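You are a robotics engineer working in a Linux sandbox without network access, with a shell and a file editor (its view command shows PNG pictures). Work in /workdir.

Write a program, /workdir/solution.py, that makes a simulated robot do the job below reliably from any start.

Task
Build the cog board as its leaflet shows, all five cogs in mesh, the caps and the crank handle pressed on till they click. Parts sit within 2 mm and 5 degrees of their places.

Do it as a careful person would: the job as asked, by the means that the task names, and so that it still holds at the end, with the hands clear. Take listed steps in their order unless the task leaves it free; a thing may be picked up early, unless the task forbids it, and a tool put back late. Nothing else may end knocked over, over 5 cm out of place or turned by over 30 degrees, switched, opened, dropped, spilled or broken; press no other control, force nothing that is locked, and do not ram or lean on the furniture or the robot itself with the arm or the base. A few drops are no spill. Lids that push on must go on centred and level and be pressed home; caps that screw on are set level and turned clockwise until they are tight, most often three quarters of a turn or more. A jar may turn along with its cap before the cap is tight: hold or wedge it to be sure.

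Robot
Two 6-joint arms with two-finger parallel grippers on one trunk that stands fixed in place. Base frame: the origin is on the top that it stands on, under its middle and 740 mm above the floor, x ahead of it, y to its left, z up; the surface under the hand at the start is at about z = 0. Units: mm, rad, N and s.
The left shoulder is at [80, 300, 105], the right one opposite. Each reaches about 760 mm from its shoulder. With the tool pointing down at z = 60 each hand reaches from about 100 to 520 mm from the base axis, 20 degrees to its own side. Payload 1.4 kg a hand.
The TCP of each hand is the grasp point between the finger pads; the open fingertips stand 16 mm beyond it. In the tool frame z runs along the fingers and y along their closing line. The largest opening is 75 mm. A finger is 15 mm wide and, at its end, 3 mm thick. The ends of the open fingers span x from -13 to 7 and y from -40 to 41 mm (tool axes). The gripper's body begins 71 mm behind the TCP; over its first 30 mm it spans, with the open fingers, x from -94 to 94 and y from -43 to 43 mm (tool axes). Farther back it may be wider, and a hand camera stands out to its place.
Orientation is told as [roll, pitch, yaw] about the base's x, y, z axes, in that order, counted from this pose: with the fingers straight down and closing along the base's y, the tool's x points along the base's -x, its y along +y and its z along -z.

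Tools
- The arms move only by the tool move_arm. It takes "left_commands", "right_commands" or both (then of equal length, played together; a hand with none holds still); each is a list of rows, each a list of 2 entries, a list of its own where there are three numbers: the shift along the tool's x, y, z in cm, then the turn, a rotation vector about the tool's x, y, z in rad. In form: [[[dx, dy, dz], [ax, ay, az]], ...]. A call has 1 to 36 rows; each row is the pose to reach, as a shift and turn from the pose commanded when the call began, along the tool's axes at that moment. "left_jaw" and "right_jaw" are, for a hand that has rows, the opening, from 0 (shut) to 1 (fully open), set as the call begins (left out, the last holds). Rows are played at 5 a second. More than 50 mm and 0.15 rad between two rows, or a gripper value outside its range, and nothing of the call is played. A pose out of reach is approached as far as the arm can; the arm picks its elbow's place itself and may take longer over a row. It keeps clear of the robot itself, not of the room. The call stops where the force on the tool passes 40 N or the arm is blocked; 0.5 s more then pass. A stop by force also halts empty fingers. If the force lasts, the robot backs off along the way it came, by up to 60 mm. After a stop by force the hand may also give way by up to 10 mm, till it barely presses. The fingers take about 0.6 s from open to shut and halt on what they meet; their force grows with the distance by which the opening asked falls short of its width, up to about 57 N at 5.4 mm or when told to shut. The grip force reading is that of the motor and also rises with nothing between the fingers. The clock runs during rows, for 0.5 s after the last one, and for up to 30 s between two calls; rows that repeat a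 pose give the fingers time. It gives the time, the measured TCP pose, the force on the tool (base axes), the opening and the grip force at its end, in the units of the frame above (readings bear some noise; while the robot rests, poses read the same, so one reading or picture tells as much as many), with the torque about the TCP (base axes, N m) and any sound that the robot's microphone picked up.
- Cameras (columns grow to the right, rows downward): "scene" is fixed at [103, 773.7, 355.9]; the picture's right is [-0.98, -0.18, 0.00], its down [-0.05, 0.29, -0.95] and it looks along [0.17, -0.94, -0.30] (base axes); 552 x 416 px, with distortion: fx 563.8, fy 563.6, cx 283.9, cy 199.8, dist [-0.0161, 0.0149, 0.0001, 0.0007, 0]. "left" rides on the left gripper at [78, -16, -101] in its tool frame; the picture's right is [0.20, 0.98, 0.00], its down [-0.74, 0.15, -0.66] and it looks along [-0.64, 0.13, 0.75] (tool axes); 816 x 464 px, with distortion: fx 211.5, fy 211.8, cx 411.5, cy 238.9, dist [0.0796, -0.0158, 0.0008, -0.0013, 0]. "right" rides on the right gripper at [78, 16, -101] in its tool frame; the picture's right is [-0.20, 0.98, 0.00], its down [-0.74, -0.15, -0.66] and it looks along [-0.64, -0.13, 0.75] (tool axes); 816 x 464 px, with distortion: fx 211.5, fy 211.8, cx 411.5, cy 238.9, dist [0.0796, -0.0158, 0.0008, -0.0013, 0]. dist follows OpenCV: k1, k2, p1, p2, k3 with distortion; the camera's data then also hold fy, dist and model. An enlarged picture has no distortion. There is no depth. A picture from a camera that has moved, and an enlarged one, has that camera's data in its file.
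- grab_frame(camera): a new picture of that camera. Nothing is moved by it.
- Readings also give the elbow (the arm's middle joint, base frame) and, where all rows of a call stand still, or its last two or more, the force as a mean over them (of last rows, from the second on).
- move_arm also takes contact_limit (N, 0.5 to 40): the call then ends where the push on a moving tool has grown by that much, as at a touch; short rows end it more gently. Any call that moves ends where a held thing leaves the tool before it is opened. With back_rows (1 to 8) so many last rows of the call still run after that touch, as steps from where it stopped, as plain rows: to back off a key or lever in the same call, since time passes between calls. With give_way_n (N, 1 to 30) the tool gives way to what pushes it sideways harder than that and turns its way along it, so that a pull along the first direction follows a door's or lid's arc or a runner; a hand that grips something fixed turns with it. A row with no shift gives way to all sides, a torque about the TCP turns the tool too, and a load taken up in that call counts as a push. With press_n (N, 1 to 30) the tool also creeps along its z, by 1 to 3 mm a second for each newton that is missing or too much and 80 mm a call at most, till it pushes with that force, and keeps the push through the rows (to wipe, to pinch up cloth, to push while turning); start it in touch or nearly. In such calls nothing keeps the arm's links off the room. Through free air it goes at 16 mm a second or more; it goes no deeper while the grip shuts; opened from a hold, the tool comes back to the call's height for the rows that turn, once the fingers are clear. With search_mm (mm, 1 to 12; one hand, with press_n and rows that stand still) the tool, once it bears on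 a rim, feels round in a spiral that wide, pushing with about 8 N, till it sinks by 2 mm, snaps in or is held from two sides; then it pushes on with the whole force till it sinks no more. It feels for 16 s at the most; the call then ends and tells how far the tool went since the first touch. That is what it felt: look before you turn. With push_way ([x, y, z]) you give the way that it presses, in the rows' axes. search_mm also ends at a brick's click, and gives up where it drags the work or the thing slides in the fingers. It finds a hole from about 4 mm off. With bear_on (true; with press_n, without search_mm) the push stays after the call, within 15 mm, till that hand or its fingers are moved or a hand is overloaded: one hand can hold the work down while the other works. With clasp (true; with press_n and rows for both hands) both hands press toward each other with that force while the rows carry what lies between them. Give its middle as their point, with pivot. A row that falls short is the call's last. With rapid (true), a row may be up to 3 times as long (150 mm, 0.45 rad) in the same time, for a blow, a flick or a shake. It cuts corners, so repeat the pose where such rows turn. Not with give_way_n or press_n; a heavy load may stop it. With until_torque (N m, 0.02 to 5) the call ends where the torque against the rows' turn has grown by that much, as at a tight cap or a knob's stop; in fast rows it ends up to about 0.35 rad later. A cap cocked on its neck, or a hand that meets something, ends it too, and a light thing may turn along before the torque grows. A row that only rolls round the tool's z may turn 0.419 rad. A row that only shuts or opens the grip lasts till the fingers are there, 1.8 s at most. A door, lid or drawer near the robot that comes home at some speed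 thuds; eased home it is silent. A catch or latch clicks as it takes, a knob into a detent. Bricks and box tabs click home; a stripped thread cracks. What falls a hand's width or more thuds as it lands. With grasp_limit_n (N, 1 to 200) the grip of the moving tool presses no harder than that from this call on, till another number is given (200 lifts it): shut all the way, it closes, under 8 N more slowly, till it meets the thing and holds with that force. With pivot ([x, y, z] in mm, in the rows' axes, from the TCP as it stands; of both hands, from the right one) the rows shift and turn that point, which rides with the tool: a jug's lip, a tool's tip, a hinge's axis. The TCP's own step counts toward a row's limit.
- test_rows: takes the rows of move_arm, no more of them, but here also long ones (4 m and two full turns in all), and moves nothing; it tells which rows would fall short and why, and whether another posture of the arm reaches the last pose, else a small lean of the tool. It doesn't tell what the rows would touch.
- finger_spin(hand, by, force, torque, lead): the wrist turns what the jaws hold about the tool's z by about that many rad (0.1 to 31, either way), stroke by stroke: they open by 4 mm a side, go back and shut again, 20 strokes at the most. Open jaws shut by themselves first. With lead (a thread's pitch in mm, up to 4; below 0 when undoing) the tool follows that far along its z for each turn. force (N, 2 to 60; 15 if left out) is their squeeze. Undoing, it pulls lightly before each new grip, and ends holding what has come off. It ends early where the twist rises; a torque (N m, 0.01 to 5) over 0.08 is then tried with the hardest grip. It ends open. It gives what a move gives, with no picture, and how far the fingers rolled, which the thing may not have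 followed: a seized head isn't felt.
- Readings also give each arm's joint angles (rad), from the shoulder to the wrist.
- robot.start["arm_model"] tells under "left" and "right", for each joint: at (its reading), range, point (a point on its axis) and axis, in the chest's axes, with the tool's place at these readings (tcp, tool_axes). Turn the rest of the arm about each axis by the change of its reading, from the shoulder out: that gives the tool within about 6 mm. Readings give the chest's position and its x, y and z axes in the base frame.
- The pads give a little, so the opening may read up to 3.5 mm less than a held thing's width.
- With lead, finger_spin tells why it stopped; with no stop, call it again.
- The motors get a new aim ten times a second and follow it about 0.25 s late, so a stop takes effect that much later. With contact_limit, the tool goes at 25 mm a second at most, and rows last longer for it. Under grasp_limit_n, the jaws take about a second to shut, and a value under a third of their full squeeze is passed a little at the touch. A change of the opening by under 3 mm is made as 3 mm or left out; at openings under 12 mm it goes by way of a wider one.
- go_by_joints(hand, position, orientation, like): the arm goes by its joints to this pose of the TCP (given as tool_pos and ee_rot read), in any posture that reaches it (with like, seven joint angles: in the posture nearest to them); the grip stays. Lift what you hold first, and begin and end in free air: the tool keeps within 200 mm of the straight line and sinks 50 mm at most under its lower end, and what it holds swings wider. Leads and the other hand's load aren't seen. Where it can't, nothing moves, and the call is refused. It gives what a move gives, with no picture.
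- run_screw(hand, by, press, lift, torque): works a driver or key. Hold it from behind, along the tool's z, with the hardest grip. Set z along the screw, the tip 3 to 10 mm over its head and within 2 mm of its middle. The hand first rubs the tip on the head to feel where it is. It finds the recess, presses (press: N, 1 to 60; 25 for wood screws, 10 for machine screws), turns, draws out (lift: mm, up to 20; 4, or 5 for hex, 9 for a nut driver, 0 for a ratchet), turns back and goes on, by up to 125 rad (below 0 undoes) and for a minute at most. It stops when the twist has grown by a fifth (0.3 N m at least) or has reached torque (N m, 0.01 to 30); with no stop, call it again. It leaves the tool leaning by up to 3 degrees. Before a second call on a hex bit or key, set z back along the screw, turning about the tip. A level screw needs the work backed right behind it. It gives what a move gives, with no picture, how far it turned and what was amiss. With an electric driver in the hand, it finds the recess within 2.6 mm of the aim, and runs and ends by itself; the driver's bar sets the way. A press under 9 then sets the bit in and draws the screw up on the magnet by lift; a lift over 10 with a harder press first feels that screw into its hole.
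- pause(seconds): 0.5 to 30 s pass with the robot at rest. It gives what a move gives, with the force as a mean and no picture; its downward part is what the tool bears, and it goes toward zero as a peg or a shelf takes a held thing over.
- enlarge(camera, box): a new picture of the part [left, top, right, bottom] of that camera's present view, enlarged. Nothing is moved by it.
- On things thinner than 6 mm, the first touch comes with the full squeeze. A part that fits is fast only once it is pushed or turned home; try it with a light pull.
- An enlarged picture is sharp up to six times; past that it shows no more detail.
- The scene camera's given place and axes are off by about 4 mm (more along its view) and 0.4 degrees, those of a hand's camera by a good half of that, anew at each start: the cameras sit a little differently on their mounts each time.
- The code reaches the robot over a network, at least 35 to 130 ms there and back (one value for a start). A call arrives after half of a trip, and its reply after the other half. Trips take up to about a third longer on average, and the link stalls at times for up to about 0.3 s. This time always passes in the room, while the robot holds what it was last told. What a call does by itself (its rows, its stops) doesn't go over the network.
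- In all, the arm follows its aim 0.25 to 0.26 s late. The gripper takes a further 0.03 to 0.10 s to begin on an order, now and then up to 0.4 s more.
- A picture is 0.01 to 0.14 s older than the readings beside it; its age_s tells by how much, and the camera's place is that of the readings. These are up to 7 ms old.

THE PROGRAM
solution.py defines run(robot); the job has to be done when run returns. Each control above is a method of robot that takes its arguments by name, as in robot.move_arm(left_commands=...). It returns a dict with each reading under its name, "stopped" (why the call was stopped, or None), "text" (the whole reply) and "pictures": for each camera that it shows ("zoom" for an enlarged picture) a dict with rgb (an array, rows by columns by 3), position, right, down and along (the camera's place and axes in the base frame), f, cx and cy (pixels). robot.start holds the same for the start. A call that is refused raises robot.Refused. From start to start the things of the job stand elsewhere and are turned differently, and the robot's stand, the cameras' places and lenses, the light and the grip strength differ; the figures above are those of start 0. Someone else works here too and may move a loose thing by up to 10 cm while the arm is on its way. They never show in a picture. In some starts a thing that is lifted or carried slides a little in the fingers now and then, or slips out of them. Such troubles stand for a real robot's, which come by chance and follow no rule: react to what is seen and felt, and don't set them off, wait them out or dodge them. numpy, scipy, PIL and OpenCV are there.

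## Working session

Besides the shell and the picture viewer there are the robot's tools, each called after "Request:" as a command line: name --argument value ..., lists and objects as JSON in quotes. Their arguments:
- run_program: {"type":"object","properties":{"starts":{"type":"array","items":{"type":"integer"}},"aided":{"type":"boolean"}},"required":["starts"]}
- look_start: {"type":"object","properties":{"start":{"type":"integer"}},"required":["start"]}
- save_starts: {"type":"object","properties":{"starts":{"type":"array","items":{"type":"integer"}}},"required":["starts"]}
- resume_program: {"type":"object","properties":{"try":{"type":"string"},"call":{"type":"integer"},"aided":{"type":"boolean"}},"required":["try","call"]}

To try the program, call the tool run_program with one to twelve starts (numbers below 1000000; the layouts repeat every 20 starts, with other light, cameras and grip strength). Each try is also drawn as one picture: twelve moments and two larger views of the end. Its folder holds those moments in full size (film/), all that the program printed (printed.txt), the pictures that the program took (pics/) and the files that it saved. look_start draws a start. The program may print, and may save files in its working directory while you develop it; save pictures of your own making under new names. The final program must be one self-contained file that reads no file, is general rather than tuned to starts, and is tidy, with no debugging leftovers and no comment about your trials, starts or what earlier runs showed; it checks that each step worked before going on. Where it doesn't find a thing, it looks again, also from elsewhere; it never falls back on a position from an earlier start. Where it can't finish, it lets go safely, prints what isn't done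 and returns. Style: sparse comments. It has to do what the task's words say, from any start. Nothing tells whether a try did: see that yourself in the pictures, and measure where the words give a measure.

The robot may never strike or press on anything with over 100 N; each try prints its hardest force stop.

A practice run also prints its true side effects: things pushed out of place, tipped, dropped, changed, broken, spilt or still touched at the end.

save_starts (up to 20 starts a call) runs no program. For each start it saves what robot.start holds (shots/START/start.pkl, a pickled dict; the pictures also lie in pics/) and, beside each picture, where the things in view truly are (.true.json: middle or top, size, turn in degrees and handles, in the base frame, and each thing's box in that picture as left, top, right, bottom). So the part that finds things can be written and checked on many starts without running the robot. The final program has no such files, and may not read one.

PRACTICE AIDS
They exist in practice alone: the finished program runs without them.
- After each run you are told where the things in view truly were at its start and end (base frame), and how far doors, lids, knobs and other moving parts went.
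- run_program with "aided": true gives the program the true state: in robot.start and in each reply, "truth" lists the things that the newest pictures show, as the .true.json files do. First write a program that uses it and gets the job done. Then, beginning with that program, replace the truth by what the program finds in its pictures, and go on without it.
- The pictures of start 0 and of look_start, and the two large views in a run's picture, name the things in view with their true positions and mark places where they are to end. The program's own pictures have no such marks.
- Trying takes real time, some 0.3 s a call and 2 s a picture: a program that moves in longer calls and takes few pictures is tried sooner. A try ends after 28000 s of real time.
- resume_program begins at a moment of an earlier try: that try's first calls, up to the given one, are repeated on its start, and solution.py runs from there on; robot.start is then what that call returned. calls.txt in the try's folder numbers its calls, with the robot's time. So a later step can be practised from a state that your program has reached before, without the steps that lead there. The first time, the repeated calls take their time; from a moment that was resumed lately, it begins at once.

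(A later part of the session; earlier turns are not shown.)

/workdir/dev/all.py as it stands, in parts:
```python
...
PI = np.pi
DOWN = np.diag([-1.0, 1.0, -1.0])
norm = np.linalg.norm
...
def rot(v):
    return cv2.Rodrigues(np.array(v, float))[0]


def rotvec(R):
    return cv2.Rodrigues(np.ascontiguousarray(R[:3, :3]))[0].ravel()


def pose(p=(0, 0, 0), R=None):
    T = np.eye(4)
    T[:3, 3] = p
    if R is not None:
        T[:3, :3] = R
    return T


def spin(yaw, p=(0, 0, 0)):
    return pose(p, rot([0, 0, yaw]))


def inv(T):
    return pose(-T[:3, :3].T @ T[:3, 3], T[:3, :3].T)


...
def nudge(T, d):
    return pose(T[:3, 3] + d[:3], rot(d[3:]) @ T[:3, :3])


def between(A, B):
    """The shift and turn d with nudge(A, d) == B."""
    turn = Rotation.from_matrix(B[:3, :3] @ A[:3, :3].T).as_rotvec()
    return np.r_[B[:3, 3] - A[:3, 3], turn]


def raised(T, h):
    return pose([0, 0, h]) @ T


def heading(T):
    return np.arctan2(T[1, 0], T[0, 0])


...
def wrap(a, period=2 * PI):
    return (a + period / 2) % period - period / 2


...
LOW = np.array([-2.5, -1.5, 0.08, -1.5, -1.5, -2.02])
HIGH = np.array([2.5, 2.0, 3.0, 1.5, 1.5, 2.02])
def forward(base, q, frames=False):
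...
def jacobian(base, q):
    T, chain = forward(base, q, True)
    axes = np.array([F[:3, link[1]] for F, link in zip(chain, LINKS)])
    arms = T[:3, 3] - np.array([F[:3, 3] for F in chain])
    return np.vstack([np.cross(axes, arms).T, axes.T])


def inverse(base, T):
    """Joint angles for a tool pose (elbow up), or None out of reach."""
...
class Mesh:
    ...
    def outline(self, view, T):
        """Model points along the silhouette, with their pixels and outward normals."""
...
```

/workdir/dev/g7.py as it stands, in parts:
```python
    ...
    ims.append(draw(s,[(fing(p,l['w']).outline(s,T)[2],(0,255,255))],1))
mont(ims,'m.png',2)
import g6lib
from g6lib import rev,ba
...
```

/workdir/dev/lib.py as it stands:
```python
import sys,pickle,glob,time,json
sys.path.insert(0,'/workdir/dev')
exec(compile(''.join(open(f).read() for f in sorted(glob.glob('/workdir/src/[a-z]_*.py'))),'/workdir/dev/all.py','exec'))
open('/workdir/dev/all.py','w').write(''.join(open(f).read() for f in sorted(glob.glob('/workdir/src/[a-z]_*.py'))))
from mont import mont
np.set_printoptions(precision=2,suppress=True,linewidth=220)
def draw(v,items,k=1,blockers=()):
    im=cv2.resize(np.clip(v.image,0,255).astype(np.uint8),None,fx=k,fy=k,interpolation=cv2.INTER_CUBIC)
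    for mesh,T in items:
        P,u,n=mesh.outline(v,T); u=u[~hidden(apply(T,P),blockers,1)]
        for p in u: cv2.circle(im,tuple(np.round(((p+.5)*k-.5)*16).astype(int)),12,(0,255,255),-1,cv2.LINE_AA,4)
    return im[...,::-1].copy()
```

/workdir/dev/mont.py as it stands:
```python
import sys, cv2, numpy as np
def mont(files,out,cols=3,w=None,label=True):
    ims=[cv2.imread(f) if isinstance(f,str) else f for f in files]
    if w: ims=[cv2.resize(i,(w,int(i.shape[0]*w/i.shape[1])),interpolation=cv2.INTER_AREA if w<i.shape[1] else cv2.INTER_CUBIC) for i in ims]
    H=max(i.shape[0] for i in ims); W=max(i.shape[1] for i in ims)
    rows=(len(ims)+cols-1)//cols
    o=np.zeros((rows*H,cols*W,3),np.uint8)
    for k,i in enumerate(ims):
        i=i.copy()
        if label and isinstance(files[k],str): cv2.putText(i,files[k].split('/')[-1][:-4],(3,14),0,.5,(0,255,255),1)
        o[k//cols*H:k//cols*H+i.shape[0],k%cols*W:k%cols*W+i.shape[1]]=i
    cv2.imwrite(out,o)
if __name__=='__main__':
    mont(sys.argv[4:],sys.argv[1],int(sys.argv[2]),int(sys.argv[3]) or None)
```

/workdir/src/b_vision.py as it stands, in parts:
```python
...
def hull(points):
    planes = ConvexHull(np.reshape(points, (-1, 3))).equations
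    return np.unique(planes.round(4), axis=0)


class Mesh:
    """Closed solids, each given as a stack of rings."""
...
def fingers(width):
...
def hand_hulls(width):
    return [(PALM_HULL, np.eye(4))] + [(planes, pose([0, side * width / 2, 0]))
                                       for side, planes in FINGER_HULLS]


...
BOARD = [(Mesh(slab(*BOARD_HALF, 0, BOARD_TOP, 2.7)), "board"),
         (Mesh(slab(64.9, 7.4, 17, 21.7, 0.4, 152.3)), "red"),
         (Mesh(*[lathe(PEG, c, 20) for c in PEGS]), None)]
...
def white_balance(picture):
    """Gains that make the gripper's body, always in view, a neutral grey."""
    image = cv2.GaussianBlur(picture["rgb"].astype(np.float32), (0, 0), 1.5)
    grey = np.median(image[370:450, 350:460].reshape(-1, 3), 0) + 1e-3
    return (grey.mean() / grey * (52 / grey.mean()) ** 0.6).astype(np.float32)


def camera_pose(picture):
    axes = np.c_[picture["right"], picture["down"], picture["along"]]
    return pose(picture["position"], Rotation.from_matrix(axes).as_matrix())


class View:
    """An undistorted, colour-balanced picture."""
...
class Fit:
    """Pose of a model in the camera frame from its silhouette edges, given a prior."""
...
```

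```bash
cd /workdir && sed -i 's/^DISC, CRANK, PIN_TOP = .*/DISC, CRANK, PIN_TOP = 11.1, 26.4, 23.2/' src/b_vision.py && cat > src/c_arm.py <<'EOF'


# ---------------------------------------------------------------- arms

STIFFNESS = np.array([80, 80, 80, 10, 10, 10]) * 1e3
FRICTION = np.array([5, 17, 13, 12, 9, 11]) * 1e-3
BACKLASH = np.array([2.6, 1.2, 0.4, 0.9, 1.6, 1.5]) * 1e-3
STICK = np.array([3, 5, 3.5, 3, 3, 3.5]) * 1e-3
SUBSETS = [np.flatnonzero([n >> j & 1 for j in range(6)]) for n in range(1, 64)]

# Errors of an arm's readings: joint offsets, sag, tool, base, and what is left at the present pose.
ERROR_MEAN = np.r_[np.zeros(6), -0.01, -0.003, -0.025, -0.03, np.zeros(15)]
ERROR_SPREAD = np.r_[[0.04] * 6, 0.01, 0.01, 0.015, 0.015, [1.5] * 3, [0.01] * 3, 1.0, 0.004, 0.004,
                     [0.5] * 3, [0.002] * 3]
DRIFT = slice(19, 25)


class Setback(Exception):
    """A step did not work and has to be taken up again."""


class Arm:
    """Drives one arm joint by joint, making up for friction."""

    def __init__(self, robot, side):
        self.robot, self.side = robot, side
        self.sign = 1 if side == "left" else -1
        self.base = np.array([60.0, 300.0 * self.sign, 105.0])
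        self.error = ERROR_MEAN.copy()
        self.lag = np.array([FRICTION, FRICTION])
        self.slack = np.zeros(6)
        self.q = self.aim = None
        self.read(robot.start)
        picture = robot.start["pictures"][side]
        self.mount = inv(self.reading) @ camera_pose(picture)
        self.gain = white_balance(picture)
        self.looked_from = self.reading
        self.load = self.grasp = None

    def read(self, reply):
        R = Rotation.from_euler("xyz", reply[self.side + "_ee_rot"]).as_matrix() @ DOWN
        self.reading = pose(reply[self.side + "_tool_pos"], R)
        q = inverse(self.base, self.reading)
        if q is None:
            a = np.array(reply[self.side + "_joint angles"])
            q = np.r_[-self.sign * a[0], a[1], a[3], a[4], self.sign * (a[5] - PI / 2), self.sign * a[6]]
        if self.q is not None:
            self.slack = np.clip(self.slack + q - self.q, -BACKLASH, BACKLASH)
        self.q, self.width = q, reply[self.side + "_width"]
        self.force, self.text = np.array(reply[self.side + "_ft_force"]), reply["text"]

    def model(self, q, error=None):
        """Where the tool truly is at these joint angles."""
        e = self.error if error is None else error
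        T, J = forward(self.base, q), jacobian(self.base, q)
        weight = (J[2] + np.cross(J[3:].T, T[:3, :3] @ [-40, 0, -120])[:, 2]) / 300
        T = forward(self.base, q + e[:6] + np.r_[0, e[6:10], 0] * weight) @ nudge(np.eye(4), e[10:16])
        stand = pose(self.base + [0, 0, e[16]], rot([e[17], e[18], 0])) @ pose(-self.base)
        return nudge(stand @ T, e[DRIFT])

    @property
    def joints(self):
        return self.q - self.slack

    @property
    def tool(self):
        return self.model(self.joints)

    @property
    def camera(self):
        return self.tool @ self.mount

    def solve(self, T):
        q = self.joints
        for _ in range(3):
            q = inverse(self.base, forward(self.base, q) @ inv(self.model(q)) @ T)
            if q is None:
                return None
        return q if (q > LOW).all() and (q < HIGH).all() else None

    def sync(self):
        """Makes the commanded pose a known one."""
        q = np.clip(self.q, LOW, HIGH)
        T = forward(self.base, q)
        angles = Rotation.from_matrix(T[:3, :3] @ DOWN).as_euler("xyz")
        self.read(self.robot.go_by_joints(hand=self.side, position=T[:3, 3].tolist(), orientation=angles.tolist()))
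        self.aim = q

    def rows(self, poses):
        start = inv(forward(self.base, self.aim))
        return [[((start @ T)[:3, 3] / 10).tolist(), between(np.eye(4), start @ T)[3:].tolist()] for T in poses]

    def play(self, aims, jaw=None):
        steps = [self.aim]
        for aim in aims:
            d = between(forward(self.base, steps[-1]), forward(self.base, aim))
            n = int(max(norm(d[:3]) / 45, norm(d[3:]) / 0.14)) + 1
            steps += list(np.linspace(steps[-1], aim, n + 1)[1:])
        for k in range(1, len(steps), 36):
            part = steps[k:k + 36]
            order = {self.side + "_commands": self.rows([forward(self.base, q) for q in part])}
            if jaw is not None:
                order[self.side + "_jaw"] = min(jaw / 75, 1.0)
            reply = self.robot.move_arm(**order)
            self.aim = part[-1]
            self.read(reply)
            if reply["stopped"]:
                self.back_off()
                raise Setback("the %s arm was stopped: %s" % (self.side, reply["stopped"]))

    def back_off(self):
        up = self.reading[2, :3] * np.clip(110 - self.reading[2, 3], 0, 50) / 10
        rows = [[(up * k / 4).tolist(), [0, 0, 0]] for k in range(1, 5)]
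        self.read(self.robot.move_arm(**{self.side + "_commands": rows}))
        self.sync()

    def ahead(self, way):
        return np.where(way > 0, self.lag[0], -self.lag[1]) * (way != 0)

    def follow(self, path, jaw=None, free=True):
        """Runs through joint angles, each joint led by its friction."""
        way, mark, aims = np.zeros(6), self.joints, []
        for q in path:
            moves = np.abs(q - mark) > 0.003
            way, mark = np.where(moves, np.sign(q - mark), way), np.where(moves, q, mark)
            aims.append(q + self.ahead(way) + np.where(way == 0, self.slack, way * BACKLASH))
        start = self.q
        self.play(aims + aims[-1:], jaw)
        if not free:
            return
        lag = self.aim - self.q
        if (np.abs(lag) > FRICTION + 0.035).any():
            self.back_off()
            raise Setback("the %s arm fell short of its aim" % self.side)
        for j in np.flatnonzero((np.abs(self.q - start) > 0.015) & (lag * way > 0)):
            self.lag[int(way[j] < 0), j] += 0.25 * (abs(lag[j]) - self.lag[int(way[j] < 0), j])

    def path(self, q0, q1, step=30.0):
        """Joint angles along an arc round the arm's base."""
        A, B = forward(self.base, q0), forward(self.base, q1)
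        a, b = A[:3, 3] - self.base, B[:3, 3] - self.base
        swing = wrap(np.arctan2(b[1], b[0]) - np.arctan2(a[1], a[0]))
        b = rot([0, 0, -swing]) @ b
        length = np.hypot(norm(b - a), swing * max(norm(a[:2]), norm(b[:2])))
        n = int(max(length / step, np.abs(q1 - q0).max() / 0.13)) + 1
        out = []
        for s in np.arange(1, n + 1) / n:
            plain = q0 + (q1 - q0) * s
            T = forward(self.base, plain)
            T[:3, 3] = self.base + rot([0, 0, swing * s]) @ (a + (b - a) * s)
            q = inverse(self.base, T)
            out.append(plain if q is None else np.clip(q, LOW, HIGH))
        return out

    def above(self, q, height):
        """The posture over q with the tool at least that high, drawn in if it must be."""
        T = self.model(q)
        inward = np.r_[self.base[:2] - T[:2, 3], 0]
        if T[2, 3] >= height:
            return q
        for shift in (0, 10, 20, 35, 50, 70):
            for tilt in (0, 0.1, 0.25):
                turn = np.cross(inward, [0, 0, -tilt]) / norm(inward)
                found = self.solve(nudge(raised(T, height - T[2, 3]), np.r_[inward / norm(inward) * shift, turn]))
                if found is not None:
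                    return found
        raise Setback("the %s arm cannot rise here" % self.side)

    def goal(self, T):
        q = self.solve(T)
        if q is None:
            raise Setback("out of the %s arm's reach" % self.side)
        return q

    def line(self, T, jaw=None, step=15.0):
        self.follow(self.path(self.joints, self.goal(T), step), jaw)

    def travel(self, T, height, jaw=None):
        """Up to a safe height, over, and down to T."""
        end = self.goal(T)
        stops = [self.joints, self.above(self.joints, height), self.above(end, height), end]
        path = []
        for q0, q1, step in zip(stops, stops[1:], (20, 35, 20)):
            if q0 is not q1 and np.abs(q1 - q0).max() > 0.002:
                path += self.path(q0, q1, step) + [q1]
        self.follow(path or [end], jaw)

    def grip(self, width):
        self.play([self.q] * 4, width)

    def settle(self, goal, point, tolerance, later=()):
        """Inches single joints till a point of the tool is where it would be at goal.

        Joints in `later` are left alone and counted as if they were there already.
        """
        later = list(later)
        target = forward(self.base, goal) @ pose(point)
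        J = jacobian(self.base, goal)
        J[:3] += np.cross(J[3:].T, target[:3, 3] - forward(self.base, goal)[:3, 3]).T
        J /= np.array(tolerance)[:, None]
        scatter = ((J * STICK) ** 2).sum(0)
        last = np.zeros(6)
        for attempt in range(12):
            off = goal - self.joints
            off[later] = 0
            miss = J @ off
            if miss @ miss < 1.5 + 0.25 * attempt:
                break
            options = []
            for subset in SUBSETS:
                if not set(subset) & set(later):
                    move = np.zeros(6)
                    move[subset] = np.linalg.lstsq(J[:, subset], miss, rcond=None)[0]
                    options.append((((miss - J @ move) ** 2).sum() + 0.3 * scatter[subset].sum(), move))
            move = min(options, key=lambda option: option[0])[1]
            way = np.sign(move)
            lead = self.ahead(way) * np.clip(0.6 + 25 * np.abs(move), 0, 1)
            lead = np.where(way == last, way * np.maximum(way * lead, way * (self.aim - self.q)), lead)
            self.play([self.q + lead + np.where(way == last, 0.7, 1) * move])
            last = way

    def lean_on(self, force):
        """Joint offsets that make the tool push down with this force."""
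        return jacobian(self.base, self.q).T @ [0, 0, -force, 0, 0, 0] / STIFFNESS


class Tracker:
    """Kalman filter over both arms' errors and the board's pose."""

    def __init__(self, arms):
        n = len(ERROR_MEAN)
        self.arms, self.board = arms, None
        self.slots = {arm: np.arange(k * n, (k + 1) * n) for k, arm in enumerate(arms)}
        self.P = np.diag(np.r_[np.tile(ERROR_SPREAD, 2), np.ones(6)] ** 2)

    def loosen_board(self, shift, turn):
        self.P[-6:, -6:] += np.diag([shift, shift, 0, 0, 0, turn]) ** 2

    def reset_board(self, T):
        self.board = spin(heading(T), [T[0, 3], T[1, 3], 0])
        self.P[-6:], self.P[:, -6:] = 0, 0
        self.P[-6:, -6:] = np.diag([25, 25, 0.1, 0.0005, 0.0005, 0.15]) ** 2

    def arm_moved(self, arm):
        d = between(arm.looked_from, arm.reading)
        keep = np.exp(-(norm(d[:3]) + 150 * norm(d[3:]) + 3) / 80)
        arm.looked_from = arm.reading
        arm.error[DRIFT] *= keep
        k = self.slots[arm][DRIFT]
        self.P[k] *= keep
        self.P[:, k] *= keep
        self.P[k, k] += (1 - keep ** 2) * ERROR_SPREAD[DRIFT] ** 2

    def predict(self, arm, joints):
        """The board in the camera's frame, its sensitivity to the state, and its covariance."""
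        def seen(d):
            return inv(arm.model(joints, arm.error + d[:-6]) @ arm.mount) @ nudge(self.board, d[-6:])

        k = np.r_[self.slots[arm], -6:0]
        T = seen(np.zeros(len(k)))
        H = np.zeros((6, len(self.P)))
        H[:, k] = np.array([between(T, seen(1e-4 * d)) for d in np.eye(len(k))]).T / 1e-4
        return T, H, H @ self.P @ H.T

    def update(self, arm, joints, H, covariance, fit):
        gain = self.P @ H.T @ np.linalg.inv(covariance)
        for _ in range(4):
            d = gain @ between(inv(arm.model(joints) @ arm.mount) @ self.board, fit.pose)
            self.board = nudge(self.board, d[-6:])
            for each in self.arms:
                each.error += d[self.slots[each]]
        self.P -= gain @ (covariance - fit.covariance) @ gain.T
        self.P = (self.P + self.P.T) / 2
EOF
cat > dev/t.py <<'EOF'
from lib import *
class R: pass
for s in (13,6):
    log=pickle.load(open(f'/workdir/dev/log6_{s}.pkl','rb')); r=R(); r.start=pickle.load(open(f'/workdir/shots/{s}/start.pkl','rb'))
    if s==13: print({k:v for k,v in log[5]['pic'].items() if k!='rgb'})
    arms={sd:Arm(r,sd) for sd in('left','right')}; tr=Tracker(list(arms.values()))
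    for a in arms.values():
        v=View(r.start['pictures'][a.side],a.gain); f=Fit([v],[(Mesh(*[x[1:] for x in fingers(75)]),'dark')],inv(a.mount),np.diag([2.]*3+[.004]*3)**2,[(hull([(x,y,z) for x in(-100,30) for y in(-90,90) for z in(-70,-36)]),inv(a.mount))],[6,4,2.5,1.5,1,.7])
        print('mount',between(a.mount,inv(f.pose))*[1,1,1,57,57,57],f.quality,f.seen); a.mount=inv(f.pose)
    tr.reset_board(pose([295,-25,0]) if s==13 else spin(.12,[228,-20,0])); E=[]
    for i,l in enumerate(log):
        if l['side']=='scene': continue
        a=arms[l['side']]; q=inverse(a.base,l['T']); a.slack=np.clip(a.slack+q-a.q,-BACKLASH,BACKLASH); a.q=q; a.reading=l['T']
        t=time.time(); vs=[View(p,a.gain) for p in [l['pic']]+l['zoom']]; tr.arm_moved(a); T,H,C=tr.predict(a,a.joints)
        sd=np.sqrt(np.trace(C[:3,:3])+200**2*np.trace(C[3:,3:])); reaches=[x for x in (24,16,10,6,3.5,2,1.2,.8) if x<max(2.5*sd,4)]
        bl=[(h,inv(a.mount)@X) for h,X in hand_hulls(l['w'])]
        f=Fit(vs,BOARD,T,C,bl,reaches); before=inv(tr.board)@a.tool
        if f.quality>.55: tr.update(a,a.joints,H,C,f)
        e=between(before,inv(tr.board)@a.tool)*[1,1,1,57,57,57]; E.append(e)
        if i<8 or i%6==0 or f.quality<.7: print(i,a.side[0],'sd %.1f q %.2f sur %.1f'%(sd,f.quality,f.surprise),f.agree,f.seen,e,'%.2fs'%(time.time()-t))
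    E=np.array(E); print('rms',1.48*np.median(np.abs(E),0),'board',tr.board[:3,3],np.degrees(rotvec(tr.board)))
    for a in arms.values(): print(np.degrees(a.error[:6]),a.error[6:10]*1e3,a.error[10:13],np.degrees(a.error[13:16]),a.error[16],np.degrees(a.error[17:19]))
EOF
cd dev && python3 t.py
```

```text
{'position': array([175.6,  45.6, 178.9]), 'right': array([0.21, 0.97, 0.07]), 'down': array([ 0.51, -0.17,  0.84]), 'along': array([ 0.83, -0.14, -0.53]), 'f': 211.5, 'cx': 411.5, 'cy': 238.9, 'fy': 211.8, 'dist': array([ 0.08, -0.02,  0.  , -0.  ,  0.  ]), 'model': 'radial', 'age_s': 0.038}
mount [-2.    2.64 -0.41  0.02 -0.   -0.04] 0.7297297297297297 [32]
mount [-1.95  1.34 -0.5   0.01  0.   -0.02] 0.11428571428571428 [30]
3 l sd 61.4 q 0.93 sur 0.7 [391 231 360] [394 235 422] [ 4.16  6.57 -0.54 -0.48 -0.25 -4.86] 0.14s
4 l sd 5.3 q 0.90 sur 4.1 [362 131 120] [384 135 154] [ 9.37 -0.75 -1.23  0.58 -0.51 -0.34] 0.11s
5 l sd 2.3 q 0.95 sur 2.6 [283 114 135] [294 114 149] [ 0.54  0.52 -1.09  0.19  0.03 -0.24] 0.07s
6 l sd 2.5 q 0.89 sur 2.6 [196   0  86] [199   0 112] [-1.8  -1.62  0.91  0.2   0.03 -0.21] 0.06s
7 l sd 1.5 q 0.95 sur 3.4 [554 137 415] [559 137 468] [-0.21  0.96 -0.36  0.07  0.1   0.38] 0.10s
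12 l sd 1.3 q 0.92 sur 2.5 [282 109 124] [288 111 155] [ 0.58 -0.26  0.02  0.01  0.01  0.27] 0.07s
18 l sd 1.3 q 0.94 sur 2.5 [228 110 149] [231 111 170] [ 0.04 -0.31 -0.27 -0.12 -0.06  0.24] 0.07s
24 l sd 1.3 q 0.92 sur 2.3 [313  88  91] [314 107 109] [ 0.24  0.18  0.1   0.02 -0.06  0.26] 0.07s
30 l sd 0.6 q 0.49 sur 6.6 [128 117  54] [331 129 144] [0. 0. 0. 0. 0. 0.] 0.07s
36 l sd 0.7 q 0.94 sur 2.3 [320 138 122] [327 138 145] [ 0.51 -0.04  0.18 -0.04 -0.04  0.06] 0.07s
42 r sd 3.8 q 0.93 sur 3.4 [219   0 108] [221   0 124] [ 0.32  4.14 -0.85  0.55  0.03 -0.21] 0.07s
47 r sd 1.5 q 0.66 sur 3.3 [111  85 106] [205 123 123] [-1.26 -1.16  0.27 -0.18  0.14  0.1 ] 0.06s
48 r sd 1.3 q 0.90 sur 4.0 [307 100  81] [317 105 115] [ 0.52  1.7  -0.85  0.07 -0.2  -0.17] 0.07s
54 r sd 1.4 q 0.89 sur 3.0 [279  68 121] [281  80 161] [-0.1   0.18 -0.41 -0.19 -0.2   0.24] 0.07s
60 r sd 1.3 q 0.84 sur 2.3 [224  65  52] [254  70  79] [ 0.01  0.52 -0.72 -0.1  -0.1   0.14] 0.06s
66 r sd 1.2 q 0.89 sur 2.2 [281 115  88] [296 115 126] [ 0.23 -0.47 -0.03 -0.05 -0.   -0.22] 0.07s
72 r sd 0.7 q 0.88 sur 1.5 [340 120 112] [356 139 149] [ 0.17  0.26 -0.09  0.02 -0.06  0.03] 0.08s
78 r sd 0.6 q 0.86 sur 2.1 [332 109  98] [344 137 143] [-0.17  0.13 -0.09  0.01  0.01  0.1 ] 0.07s
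rms [0.53 0.56 0.37 0.1  0.09 0.2 ] board [284.02 -33.86   0.03] [-0.01  0.04 -0.65]
[-0.81  0.58 -0.08 -0.1  -1.01 -4.71] [ -4.72  -3.4  -29.8  -22.43] [-0.38  0.39  1.89] [0.01 0.   0.25] -0.6053565173993393 [ 0.31 -0.9 ]
[ 0.87  0.2   0.24  1.59 -3.93  2.2 ] [ -5.51   3.89 -30.39 -23.26] [-0.45  0.46  4.43] [ 0.13  0.3  -0.25] -2.5938470940258407 [-0.07 -0.67]
mount [-0.2   1.52 -0.79 -0.03  0.    0.02] 0.3939393939393939 [28]
mount [ 1.69  0.73 -1.56 -0.03  0.    0.04] 0.6896551724137931 [24]
3 l sd 60.4 q 0.82 sur 1.4 [455 144  17] [492 153 101] [  1.91 -18.17   2.8   -1.77  -3.13   3.27] 0.14s
4 l sd 6.5 q 0.75 sur 3.4 [224 129  73] [235 131 197] [-6.69  1.19 -5.19 -0.25  0.39 -0.15] 0.09s
5 l sd 2.1 q 0.77 sur 3.7 [222  72  78] [230  73 174] [-1.52  2.33 -0.92 -0.09 -0.43  0.18] 0.07s
6 l sd 2.6 q 0.65 sur 4.5 [142   0  33] [180   0  86] [-2.31 -1.87  1.08 -0.12  0.14 -0.53] 0.06s
7 l sd 1.6 q 0.74 sur 4.2 [515 100 185] [521 102 447] [-0.6   1.78 -1.06 -0.42  0.15  0.01] 0.10s
12 l sd 1.4 q 0.84 sur 3.9 [230  67  85] [232  74 143] [ 1.33 -0.72  0.03 -0.28 -0.25  0.15] 0.07s
18 l sd 1.3 q 0.75 sur 1.9 [156 166  30] [209 179  75] [-0.07 -0.01 -0.13 -0.12  0.15  0.13] 0.07s
21 l sd 1.3 q 0.65 sur 4.1 [183  87  70] [219  88 208] [ 0.88  0.36 -1.24 -0.26 -0.24  0.01] 0.06s
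24 l sd 1.3 q 0.75 sur 4.8 [275 130  32] [281 142 152] [ 0.44  1.22 -1.86 -0.25 -0.13  0.08] 0.07s
30 l sd 0.5 q 0.51 sur 4.0 [123  80  59] [242  95 175] [0. 0. 0. 0. 0. 0.] 0.06s
36 l sd 0.7 q 0.86 sur 2.8 [232  91 105] [241  92 162] [ 0.37 -0.22 -0.09 -0.14 -0.02  0.02] 0.07s
42 r sd 3.8 q 0.92 sur 1.2 [173   0  55] [175   0  68] [ 0.52 -0.98  0.56  0.09 -0.27 -0.07] 0.06s
47 r sd 1.5 q 0.67 sur 2.0 [111  67  85] [168 121 100] [-0.55 -0.62  0.51 -0.13 -0.03  0.07] 0.07s
48 r sd 1.4 q 0.89 sur 1.1 [209 105 117] [223 121 137] [ 0.15  0.15 -0.07 -0.05 -0.12 -0.04] 0.07s
54 r sd 1.4 q 0.91 sur 2.2 [218 106 165] [221 117 194] [-0.2   0.58 -0.1  -0.16 -0.06  0.16] 0.09s
60 r sd 1.3 q 0.86 sur 1.6 [301  87 125] [324 127 138] [-0.01  0.01 -0.08 -0.11 -0.16  0.05] 0.08s
66 r sd 1.2 q 0.91 sur 2.1 [235  53  96] [240  53 122] [-0.14 -0.84  0.31 -0.1  -0.05 -0.09] 0.08s
72 r sd 0.7 q 0.90 sur 0.7 [220  83 158] [221 105 181] [-0.11  0.06 -0.1   0.   -0.02  0.  ] 0.08s
78 r sd 0.6 q 0.89 sur 2.8 [214  81 164] [222 110 180] [-0.25 -0.08  0.03 -0.07  0.    0.12] 0.08s
rms [0.63 0.77 0.36 0.13 0.09 0.12] board [235.34 -24.35   0.01] [-0.01  0.02  6.92]
[-0.74  1.29 -0.7  -3.17 -0.4   3.62] [ -2.73   8.81 -16.55 -18.87] [ 1.4  -1.78  1.31] [ 0.05 -0.35 -0.02] 0.2924782638894415 [ 0.51 -0.73]
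[-0.8  -0.13 -0.3  -1.24 -1.51  2.58] [ -4.58  -1.8  -31.5  -42.43] [ 0.37  0.17 -0.11] [ 0.1  -0.2  -0.22] -1.30074401376806 [-0.43 -0.21]
```

```bash
cd /workdir/dev && python3 - <<'EOF'
s=open('t.py').read()
s=s.replace("Mesh(*[x[1:] for x in fingers(75)])","Mesh(*[x[1:] for x in fingers(75)])").replace("[(hull([(x,y,z) for x in(-100,30) for y in(-90,90) for z in(-70,-36)]),inv(a.mount))]","[(hull([(x,y,z) for x in(-100,8) for y in(-90,90) for z in(-70,-38)]),inv(a.mount))]")
s=s.replace("class R: pass","class R: pass\nims=[]").replace("        if i<8 or i%6==0 or f.quality<.7:","        if (s,i) in((13,30),(13,47),(6,7),(6,30)): ims.append(draw(vs[-1],[(m,f.pose) for m,c in BOARD],1,bl))\n        if 0:")
s+="mont(ims,'m.png',2)\n"
open('t.py','w').write(s)
EOF
python3 t.py
```

```text
{'position': array([175.6,  45.6, 178.9]), 'right': array([0.21, 0.97, 0.07]), 'down': array([ 0.51, -0.17,  0.84]), 'along': array([ 0.83, -0.14, -0.53]), 'f': 211.5, 'cx': 411.5, 'cy': 238.9, 'fy': 211.8, 'dist': array([ 0.08, -0.02,  0.  , -0.  ,  0.  ]), 'model': 'radial', 'age_s': 0.038}
mount [-1.91  2.64 -0.22  0.06 -0.03 -0.03] 0.7431192660550459 [104]
mount [-2.17  1.7   3.15  0.06 -0.01 -0.07] 0.660377358490566 [101]
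rms [0.56 0.57 0.38 0.11 0.09 0.2 ] board [284.05 -33.89   0.03] [-0.01  0.04 -0.66]
[-0.81  0.6  -0.1  -0.09 -1.02 -4.72] [ -4.58  -3.4  -30.12 -22.96] [-0.43  0.46  1.74] [-0.04  0.02  0.24] -0.5878140068413852 [ 0.31 -0.9 ]
[ 0.88  0.21  0.02  1.77 -3.91  2.16] [ -5.2    2.6  -31.48 -28.64] [-0.29  0.06  1.87] [ 0.08  0.31 -0.21] -2.3773679236341727 [-0.09 -0.69]
mount [-0.33  1.08  1.15  0.21  0.04 -0.12] 0.7281553398058253 [98]
mount [ 2.47  1.23 -1.9   0.08 -0.03 -0.04] 0.83 [95]
rms [0.58 0.6  0.36 0.12 0.12 0.13] board [235.25 -24.22   0.  ] [-0.01  0.01  6.93]
[-0.52  1.68 -1.35 -2.57 -0.74  3.25] [ -0.25  10.43 -22.57 -24.89] [ 1.76 -2.39  0.07] [-0.79 -0.55 -0.15] 1.0195117127826077 [ 0.54 -0.43]
[-0.78 -0.1  -0.27 -1.26 -1.52  2.54] [ -4.36  -1.28 -30.89 -41.84] [-0.31 -0.23  0.15] [-0.   -0.17 -0.15] -1.2955856993280377 [-0.44 -0.21]
```

View /workdir/dev/m.png

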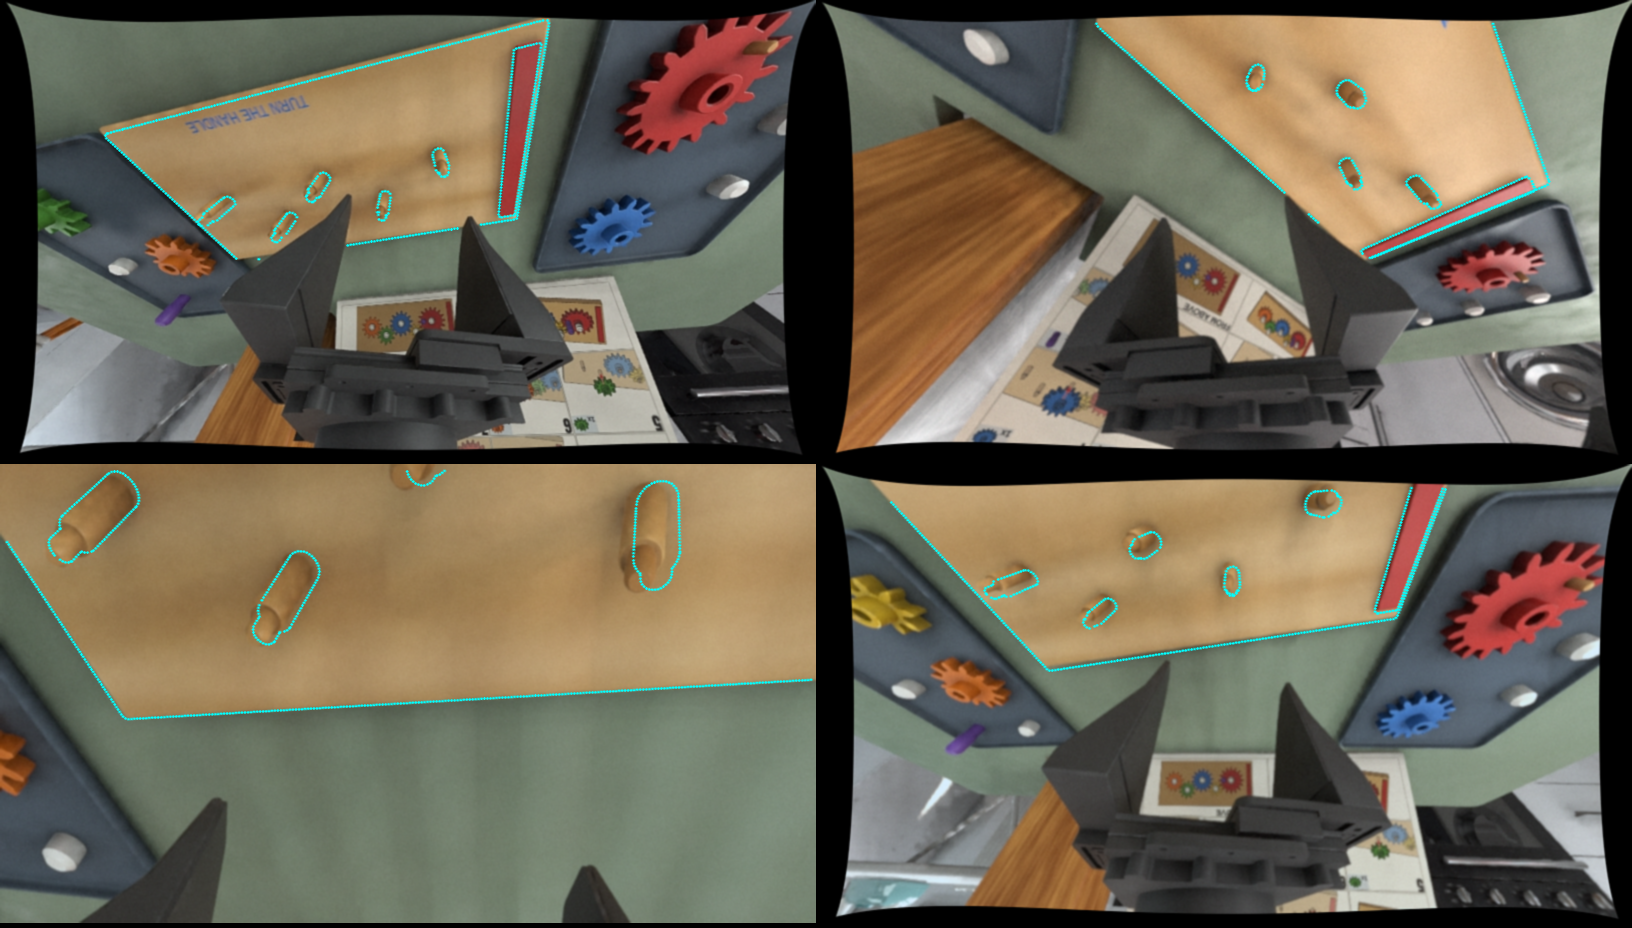

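```bash
cd /workdir/dev && python3 - <<'EOF'
import json,glob
for s in range(20):
    T={}
    for f in glob.glob(f'/workdir/shots/{s}/pics/*.true.json'):
        for o in json.load(open(f))['things']: T[(o['name'],tuple(o['centre']))]=o
    print(s,' | '.join('%s %s'%(o['name'].split()[-2][:3]+o['name'].split()[-1][:3],','.join('%d'%x for x in o['size'])) for k,o in sorted(T.items()) if 'cap' not in o['name'] and 'tray' not in o['name']), {tuple(o['size']) for o in T.values() if 'cap' in o['name']})
EOF
cat > t2.py <<'EOF'
from lib import *
ims=[]
for s in range(20):
    st=pickle.load(open(f'/workdir/shots/{s}/start.pkl','rb')); tr=json.load(open(f'/workdir/shots/{s}/pics/000_left.true.json'))['things']
    b=[o for o in tr if o['name']=='cog board']; lf=[o for o in tr if 'leaflet' in o['name']]
    best=None
    for sd in ('left','right'):
        p=st['pictures'][sd]; ims.append(p['rgb'][150:,:,::-1][::-1,::-1].copy()) if (sd=='left')==(json.load(open(f'/workdir/shots/{s}/pics/000_scene.true.json'))['things'][0]['centre'][1]>-60) else None
mont(ims[:12],'m.png',3,600)
EOF
python3 t2.py
```

```text
0 blucog 79,78,26 | cogboa 330,150,58 | boalea 420,193,265 | grecog 59,57,26 | oracog 69,69,26 | crahan 18,18,46 | redcog 89,89,26 | yelcog 49,49,26 {(20.0, 20.0, 17.0)}
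1 blucog 79,78,26 | cogboa 330,150,58 | boalea 420,193,265 | grecog 59,57,26 | oracog 69,69,26 | crahan 18,18,46 | redcog 89,89,26 | yelcog 49,49,26 {(20.0, 20.0, 17.0)}
2 blucog 79,78,26 | cogboa 330,150,58 | boalea 420,193,265 | grecog 59,57,26 | oracog 69,69,26 | crahan 18,18,46 | redcog 89,89,26 | yelcog 49,49,26 {(20.0, 20.0, 17.0)}
3 blucog 79,78,26 | cogboa 330,150,58 | boalea 420,193,265 | grecog 59,57,26 | oracog 69,69,26 | crahan 18,18,46 | redcog 89,89,26 | yelcog 49,49,26 {(20.0, 20.0, 17.0)}
4 blucog 79,78,26 | cogboa 330,150,58 | grecog 59,57,26 | oracog 69,69,26 | crahan 18,18,46 | redcog 89,89,26 | yelcog 49,49,26 {(20.0, 20.0, 17.0)}
5 blucog 79,78,26 | cogboa 330,150,58 | boalea 420,193,265 | grecog 59,57,26 | oracog 69,69,26 | crahan 18,18,46 | redcog 89,89,26 | yelcog 49,49,26 {(20.0, 20.0, 17.0)}
6 blucog 79,78,26 | cogboa 330,150,58 | boalea 420,193,265 | grecog 59,57,26 | oracog 69,69,26 | crahan 18,18,46 | redcog 89,89,26 | yelcog 49,49,26 {(20.0, 20.0, 17.0)}
7 blucog 79,78,26 | cogboa 330,150,58 | boalea 420,193,265 | grecog 59,57,26 | oracog 69,69,26 | crahan 18,18,46 | redcog 89,89,26 | yelcog 49,49,26 {(20.0, 20.0, 17.0)}
8 blucog 79,78,26 | cogboa 330,150,58 | boalea 420,193,265 | grecog 59,57,26 | oracog 69,69,26 | crahan 18,18,46 | redcog 89,89,26 | yelcog 49,49,26 {(20.0, 20.0, 17.0)}
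9 blucog 79,78,26 | cogboa 330,150,58 | boalea 420,193,265 | grecog 59,57,26 | oracog 69,69,26 | crahan 18,18,46 | redcog 89,89,26 | yelcog 49,49,26 {(20.0, 20.0, 17.0)}
10 blucog 79,78,26 | cogboa 330,150,58 | boalea 420,193,265 | oracog 69,69,26 | crahan 18,18,46 | redcog 89,89,26 | yelcog 49,49,26 {(20.0, 20.0, 17.0)}
11 blucog 79,78,26 | cogboa 330,150,58 | boalea 420,193,265 | grecog 59,57,26 | oracog 69,69,26 | crahan 18,18,46 | redcog 89,89,26 | yelcog 49,49,26 {(20.0, 20.0, 17.0)}
12 blucog 79,78,26 | cogboa 330,150,58 | boalea 420,193,265 | grecog 59,57,26 | oracog 69,69,26 | crahan 18,18,46 | redcog 89,89,26 | yelcog 49,49,26 {(20.0, 20.0, 17.0)}
13 blucog 79,78,26 | cogboa 330,150,58 | boalea 420,193,265 | grecog 59,57,26 | oracog 69,69,26 | crahan 18,18,46 | redcog 89,89,26 | yelcog 49,49,26 {(20.0, 20.0, 17.0)}
14 blucog 79,78,26 | cogboa 330,150,58 | boalea 420,193,265 | grecog 59,57,26 | oracog 69,69,26 | crahan 18,18,46 | redcog 89,89,26 | yelcog 49,49,26 {(20.0, 20.0, 17.0)}
15 blucog 79,78,26 | cogboa 330,150,58 | boalea 420,193,265 | grecog 59,57,26 | oracog 69,69,26 | crahan 18,18,46 | redcog 89,89,26 | yelcog 49,49,26 {(20.0, 20.0, 17.0)}
16 blucog 79,78,26 | cogboa 330,150,58 | boalea 420,193,265 | grecog 59,57,26 | oracog 69,69,26 | crahan 18,18,46 | redcog 89,89,26 | yelcog 49,49,26 {(20.0, 20.0, 17.0)}
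17 blucog 79,78,26 | cogboa 330,150,58 | boalea 420,193,265 | grecog 59,57,26 | oracog 69,69,26 | crahan 18,18,46 | redcog 89,89,26 | yelcog 49,49,26 {(20.0, 20.0, 17.0)}
18 blucog 79,78,26 | cogboa 330,150,58 | boalea 420,193,265 | grecog 59,57,26 | oracog 69,69,26 | crahan 18,18,46 | redcog 89,89,26 | yelcog 49,49,26 {(20.0, 20.0, 17.0)}
19 blucog 79,78,26 | cogboa 330,150,58 | boalea 420,193,265 | grecog 59,57,26 | oracog 69,69,26 | crahan 18,18,46 | redcog 89,89,26 | yelcog 49,49,26 {(20.0, 20.0, 17.0)}
```

View /workdir/dev/m.png

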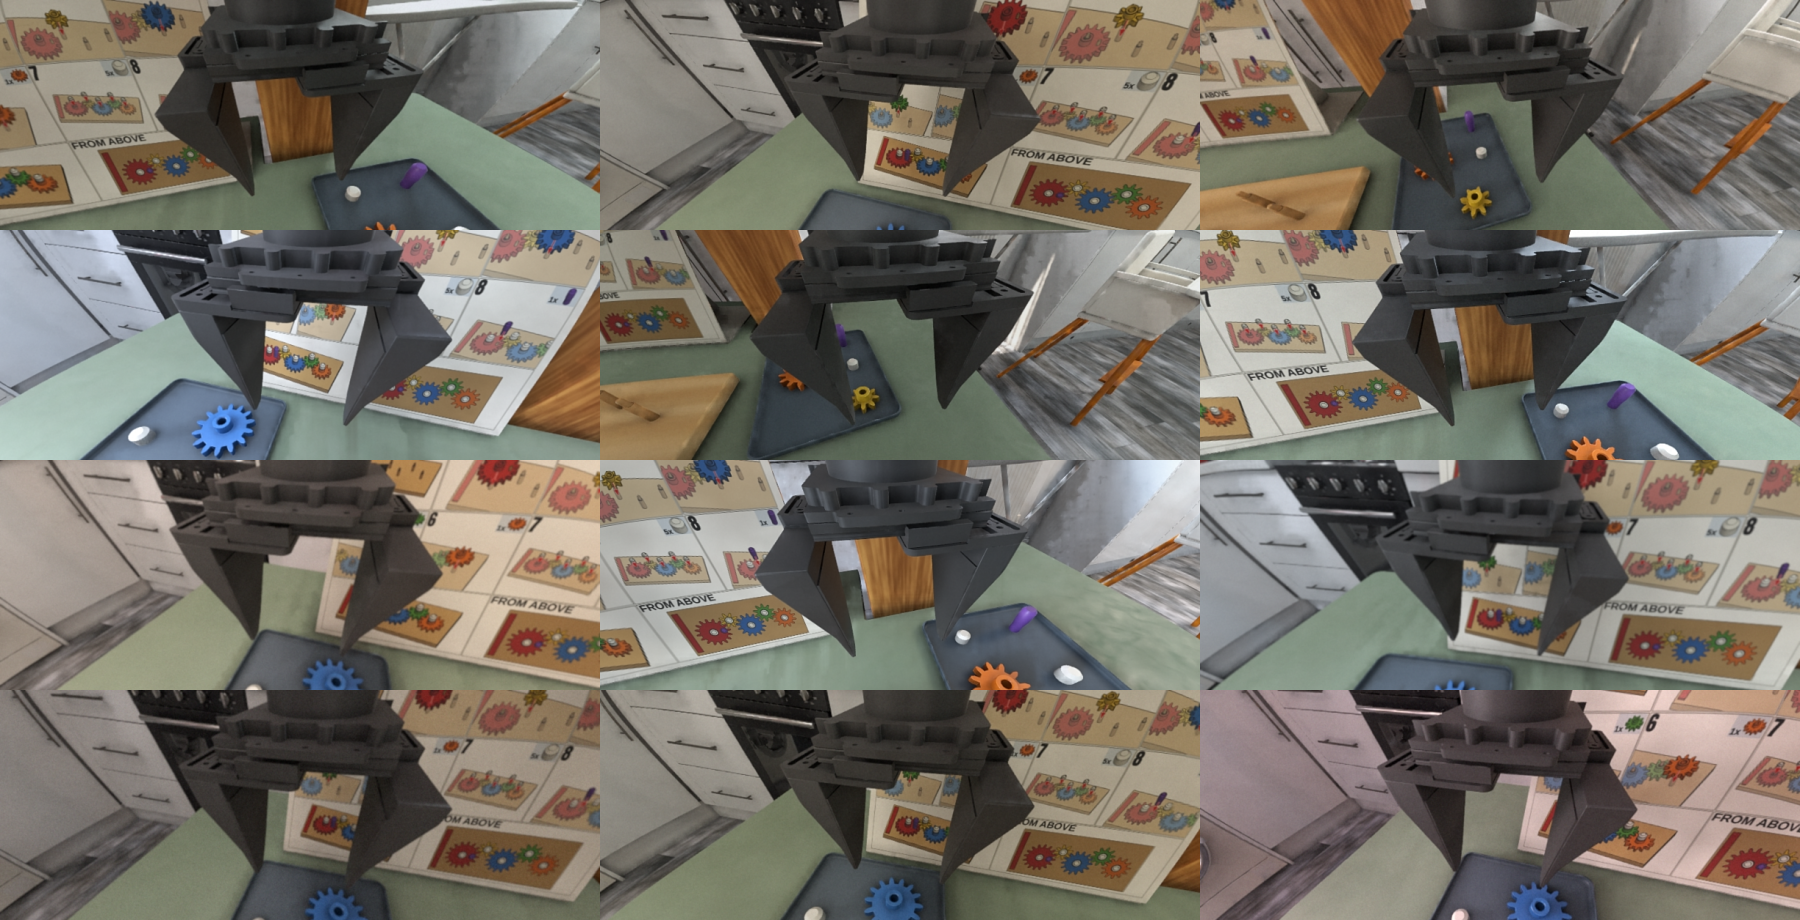

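```bash
cd /workdir/dev
cat > t2.py <<'EOF'
from lib import *
log=pickle.load(open('log6_13.pkl','rb')); st=pickle.load(open('../shots/13/start.pkl','rb'))
v=View(log[30]['pic'],white_balance(st['pictures']['left']))
for r in range(50,72): print(r,v.image[r,330].round(),[round(float(c[r,330]),2) for c in v.hsv])
EOF
python3 t2.py
```

```text
50 [84. 93. 79.] [99.01, 0.15, 0.36]
51 [81. 90. 76.] [98.33, 0.16, 0.35]
52 [80. 89. 75.] [98.67, 0.16, 0.35]
53 [81. 89. 75.] [96.91, 0.16, 0.35]
54 [82. 90. 76.] [95.27, 0.16, 0.35]
55 [82. 90. 76.] [93.2, 0.15, 0.35]
56 [81. 88. 76.] [95.36, 0.14, 0.35]
57 [81. 88. 76.] [95.29, 0.14, 0.35]
58 [82. 89. 77.] [93.74, 0.13, 0.35]
59 [81. 88. 77.] [98.06, 0.13, 0.35]
60 [80. 88. 76.] [100.83, 0.13, 0.34]
61 [77. 85. 73.] [97.96, 0.15, 0.33]
62 [76. 84. 71.] [97.58, 0.16, 0.33]
63 [75. 83. 70.] [96.56, 0.16, 0.32]
64 [74. 81. 69.] [95.67, 0.14, 0.32]
65 [73. 80. 69.] [97.65, 0.13, 0.31]
66 [70. 78. 67.] [100.18, 0.14, 0.3]
67 [68. 74. 63.] [91.92, 0.15, 0.29]
68 [73. 75. 59.] [66.07, 0.21, 0.29]
69 [97. 89. 65.] [45.67, 0.33, 0.38]
70 [131. 112.  77.] [38.42, 0.41, 0.52]
71 [153. 125.  82.] [36.02, 0.47, 0.6]
```

```bash
cd /workdir/dev && cat > t2.py <<'EOF'
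from lib import *
log=pickle.load(open('log6_13.pkl','rb')); st=pickle.load(open('../shots/13/start.pkl','rb'))
v=View(log[30]['pic'],white_balance(st['pictures']['left']))
for r in range(68,84): print(r,v.image[r,330].round(),[round(float(c[r,330]),2) for c in v.hsv])
T=log[30]['Tb']; C=inv(T)[:3,3]; print(C)
P,u,n=BOARD[0][0].outline(v,T); k=np.argsort(np.abs(u[:,0]-330))[:4]; print(P[k],u[k],n[k])
for i in (28,29,30,31,32):
    l=log[i]; print(i,l['tag'],between(inv(l['T'])@camera_pose(l['pic']),inv(log[5]['T'])@camera_pose(log[5]['pic']))*[1,1,1,57,57,57],l['pic']['age_s'], l['q']*1e3)
EOF
python3 t2.py
```

```text
68 [73. 75. 59.] [66.07, 0.21, 0.29]
69 [97. 89. 65.] [45.67, 0.33, 0.38]
70 [131. 112.  77.] [38.42, 0.41, 0.52]
71 [153. 125.  82.] [36.02, 0.47, 0.6]
72 [161. 128.  81.] [35.32, 0.49, 0.63]
73 [163. 129.  81.] [35.14, 0.5, 0.64]
74 [163. 129.  82.] [35.03, 0.5, 0.64]
75 [161. 128.  81.] [34.84, 0.5, 0.63]
76 [159. 125.  79.] [34.27, 0.5, 0.62]
77 [159. 124.  79.] [33.87, 0.5, 0.62]
78 [158. 124.  80.] [33.99, 0.49, 0.62]
79 [158. 125.  80.] [34.32, 0.49, 0.62]
80 [157. 124.  80.] [34.49, 0.49, 0.62]
81 [157. 124.  78.] [34.41, 0.51, 0.62]
82 [158. 123.  77.] [34.3, 0.51, 0.62]
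83 [159. 125.  80.] [34.2, 0.5, 0.62]
[-73.86  79.37 196.8 ]
[[-74.8   25.67  15.3 ]
 [ 74.01 -42.94  17.21]
 [ 74.01 -39.28  17.21]
 [-74.8   27.73  15.3 ]] [[329.64  69.48]
 [329.21 244.85]
 [332.19 244.41]
 [332.53  68.76]] [[-0.24 -0.97]
 [ 0.15  0.99]
 [ 0.15  0.99]
 [-0.24 -0.97]]
28  [ 0.3  -0.42  0.18 -0.02 -0.1   0.01] 0.04 [ 801.  368. 1503. 1183. 1621.  234.]
29 b0 [ 0.09  0.1   0.72 -0.06 -0.16  0.15] 0.053 [ 812.  461. 1346. 1325. 1581.  497.]
30 b0 [-0.21 -0.37  0.25 -0.11 -0.18  0.1 ] 0.029 [ 801.  461. 1346. 1326. 1580.  499.]
31 b1 [-0.55  0.16  0.48 -0.1  -0.11  0.2 ] 0.039 [ 801.  497. 1346. 1328. 1580.  499.]
32 b1 [ 0.08  0.18  0.07 -0.05 -0.11  0.17] 0.052 [ 803.  459. 1346. 1326. 1580.  499.]
```

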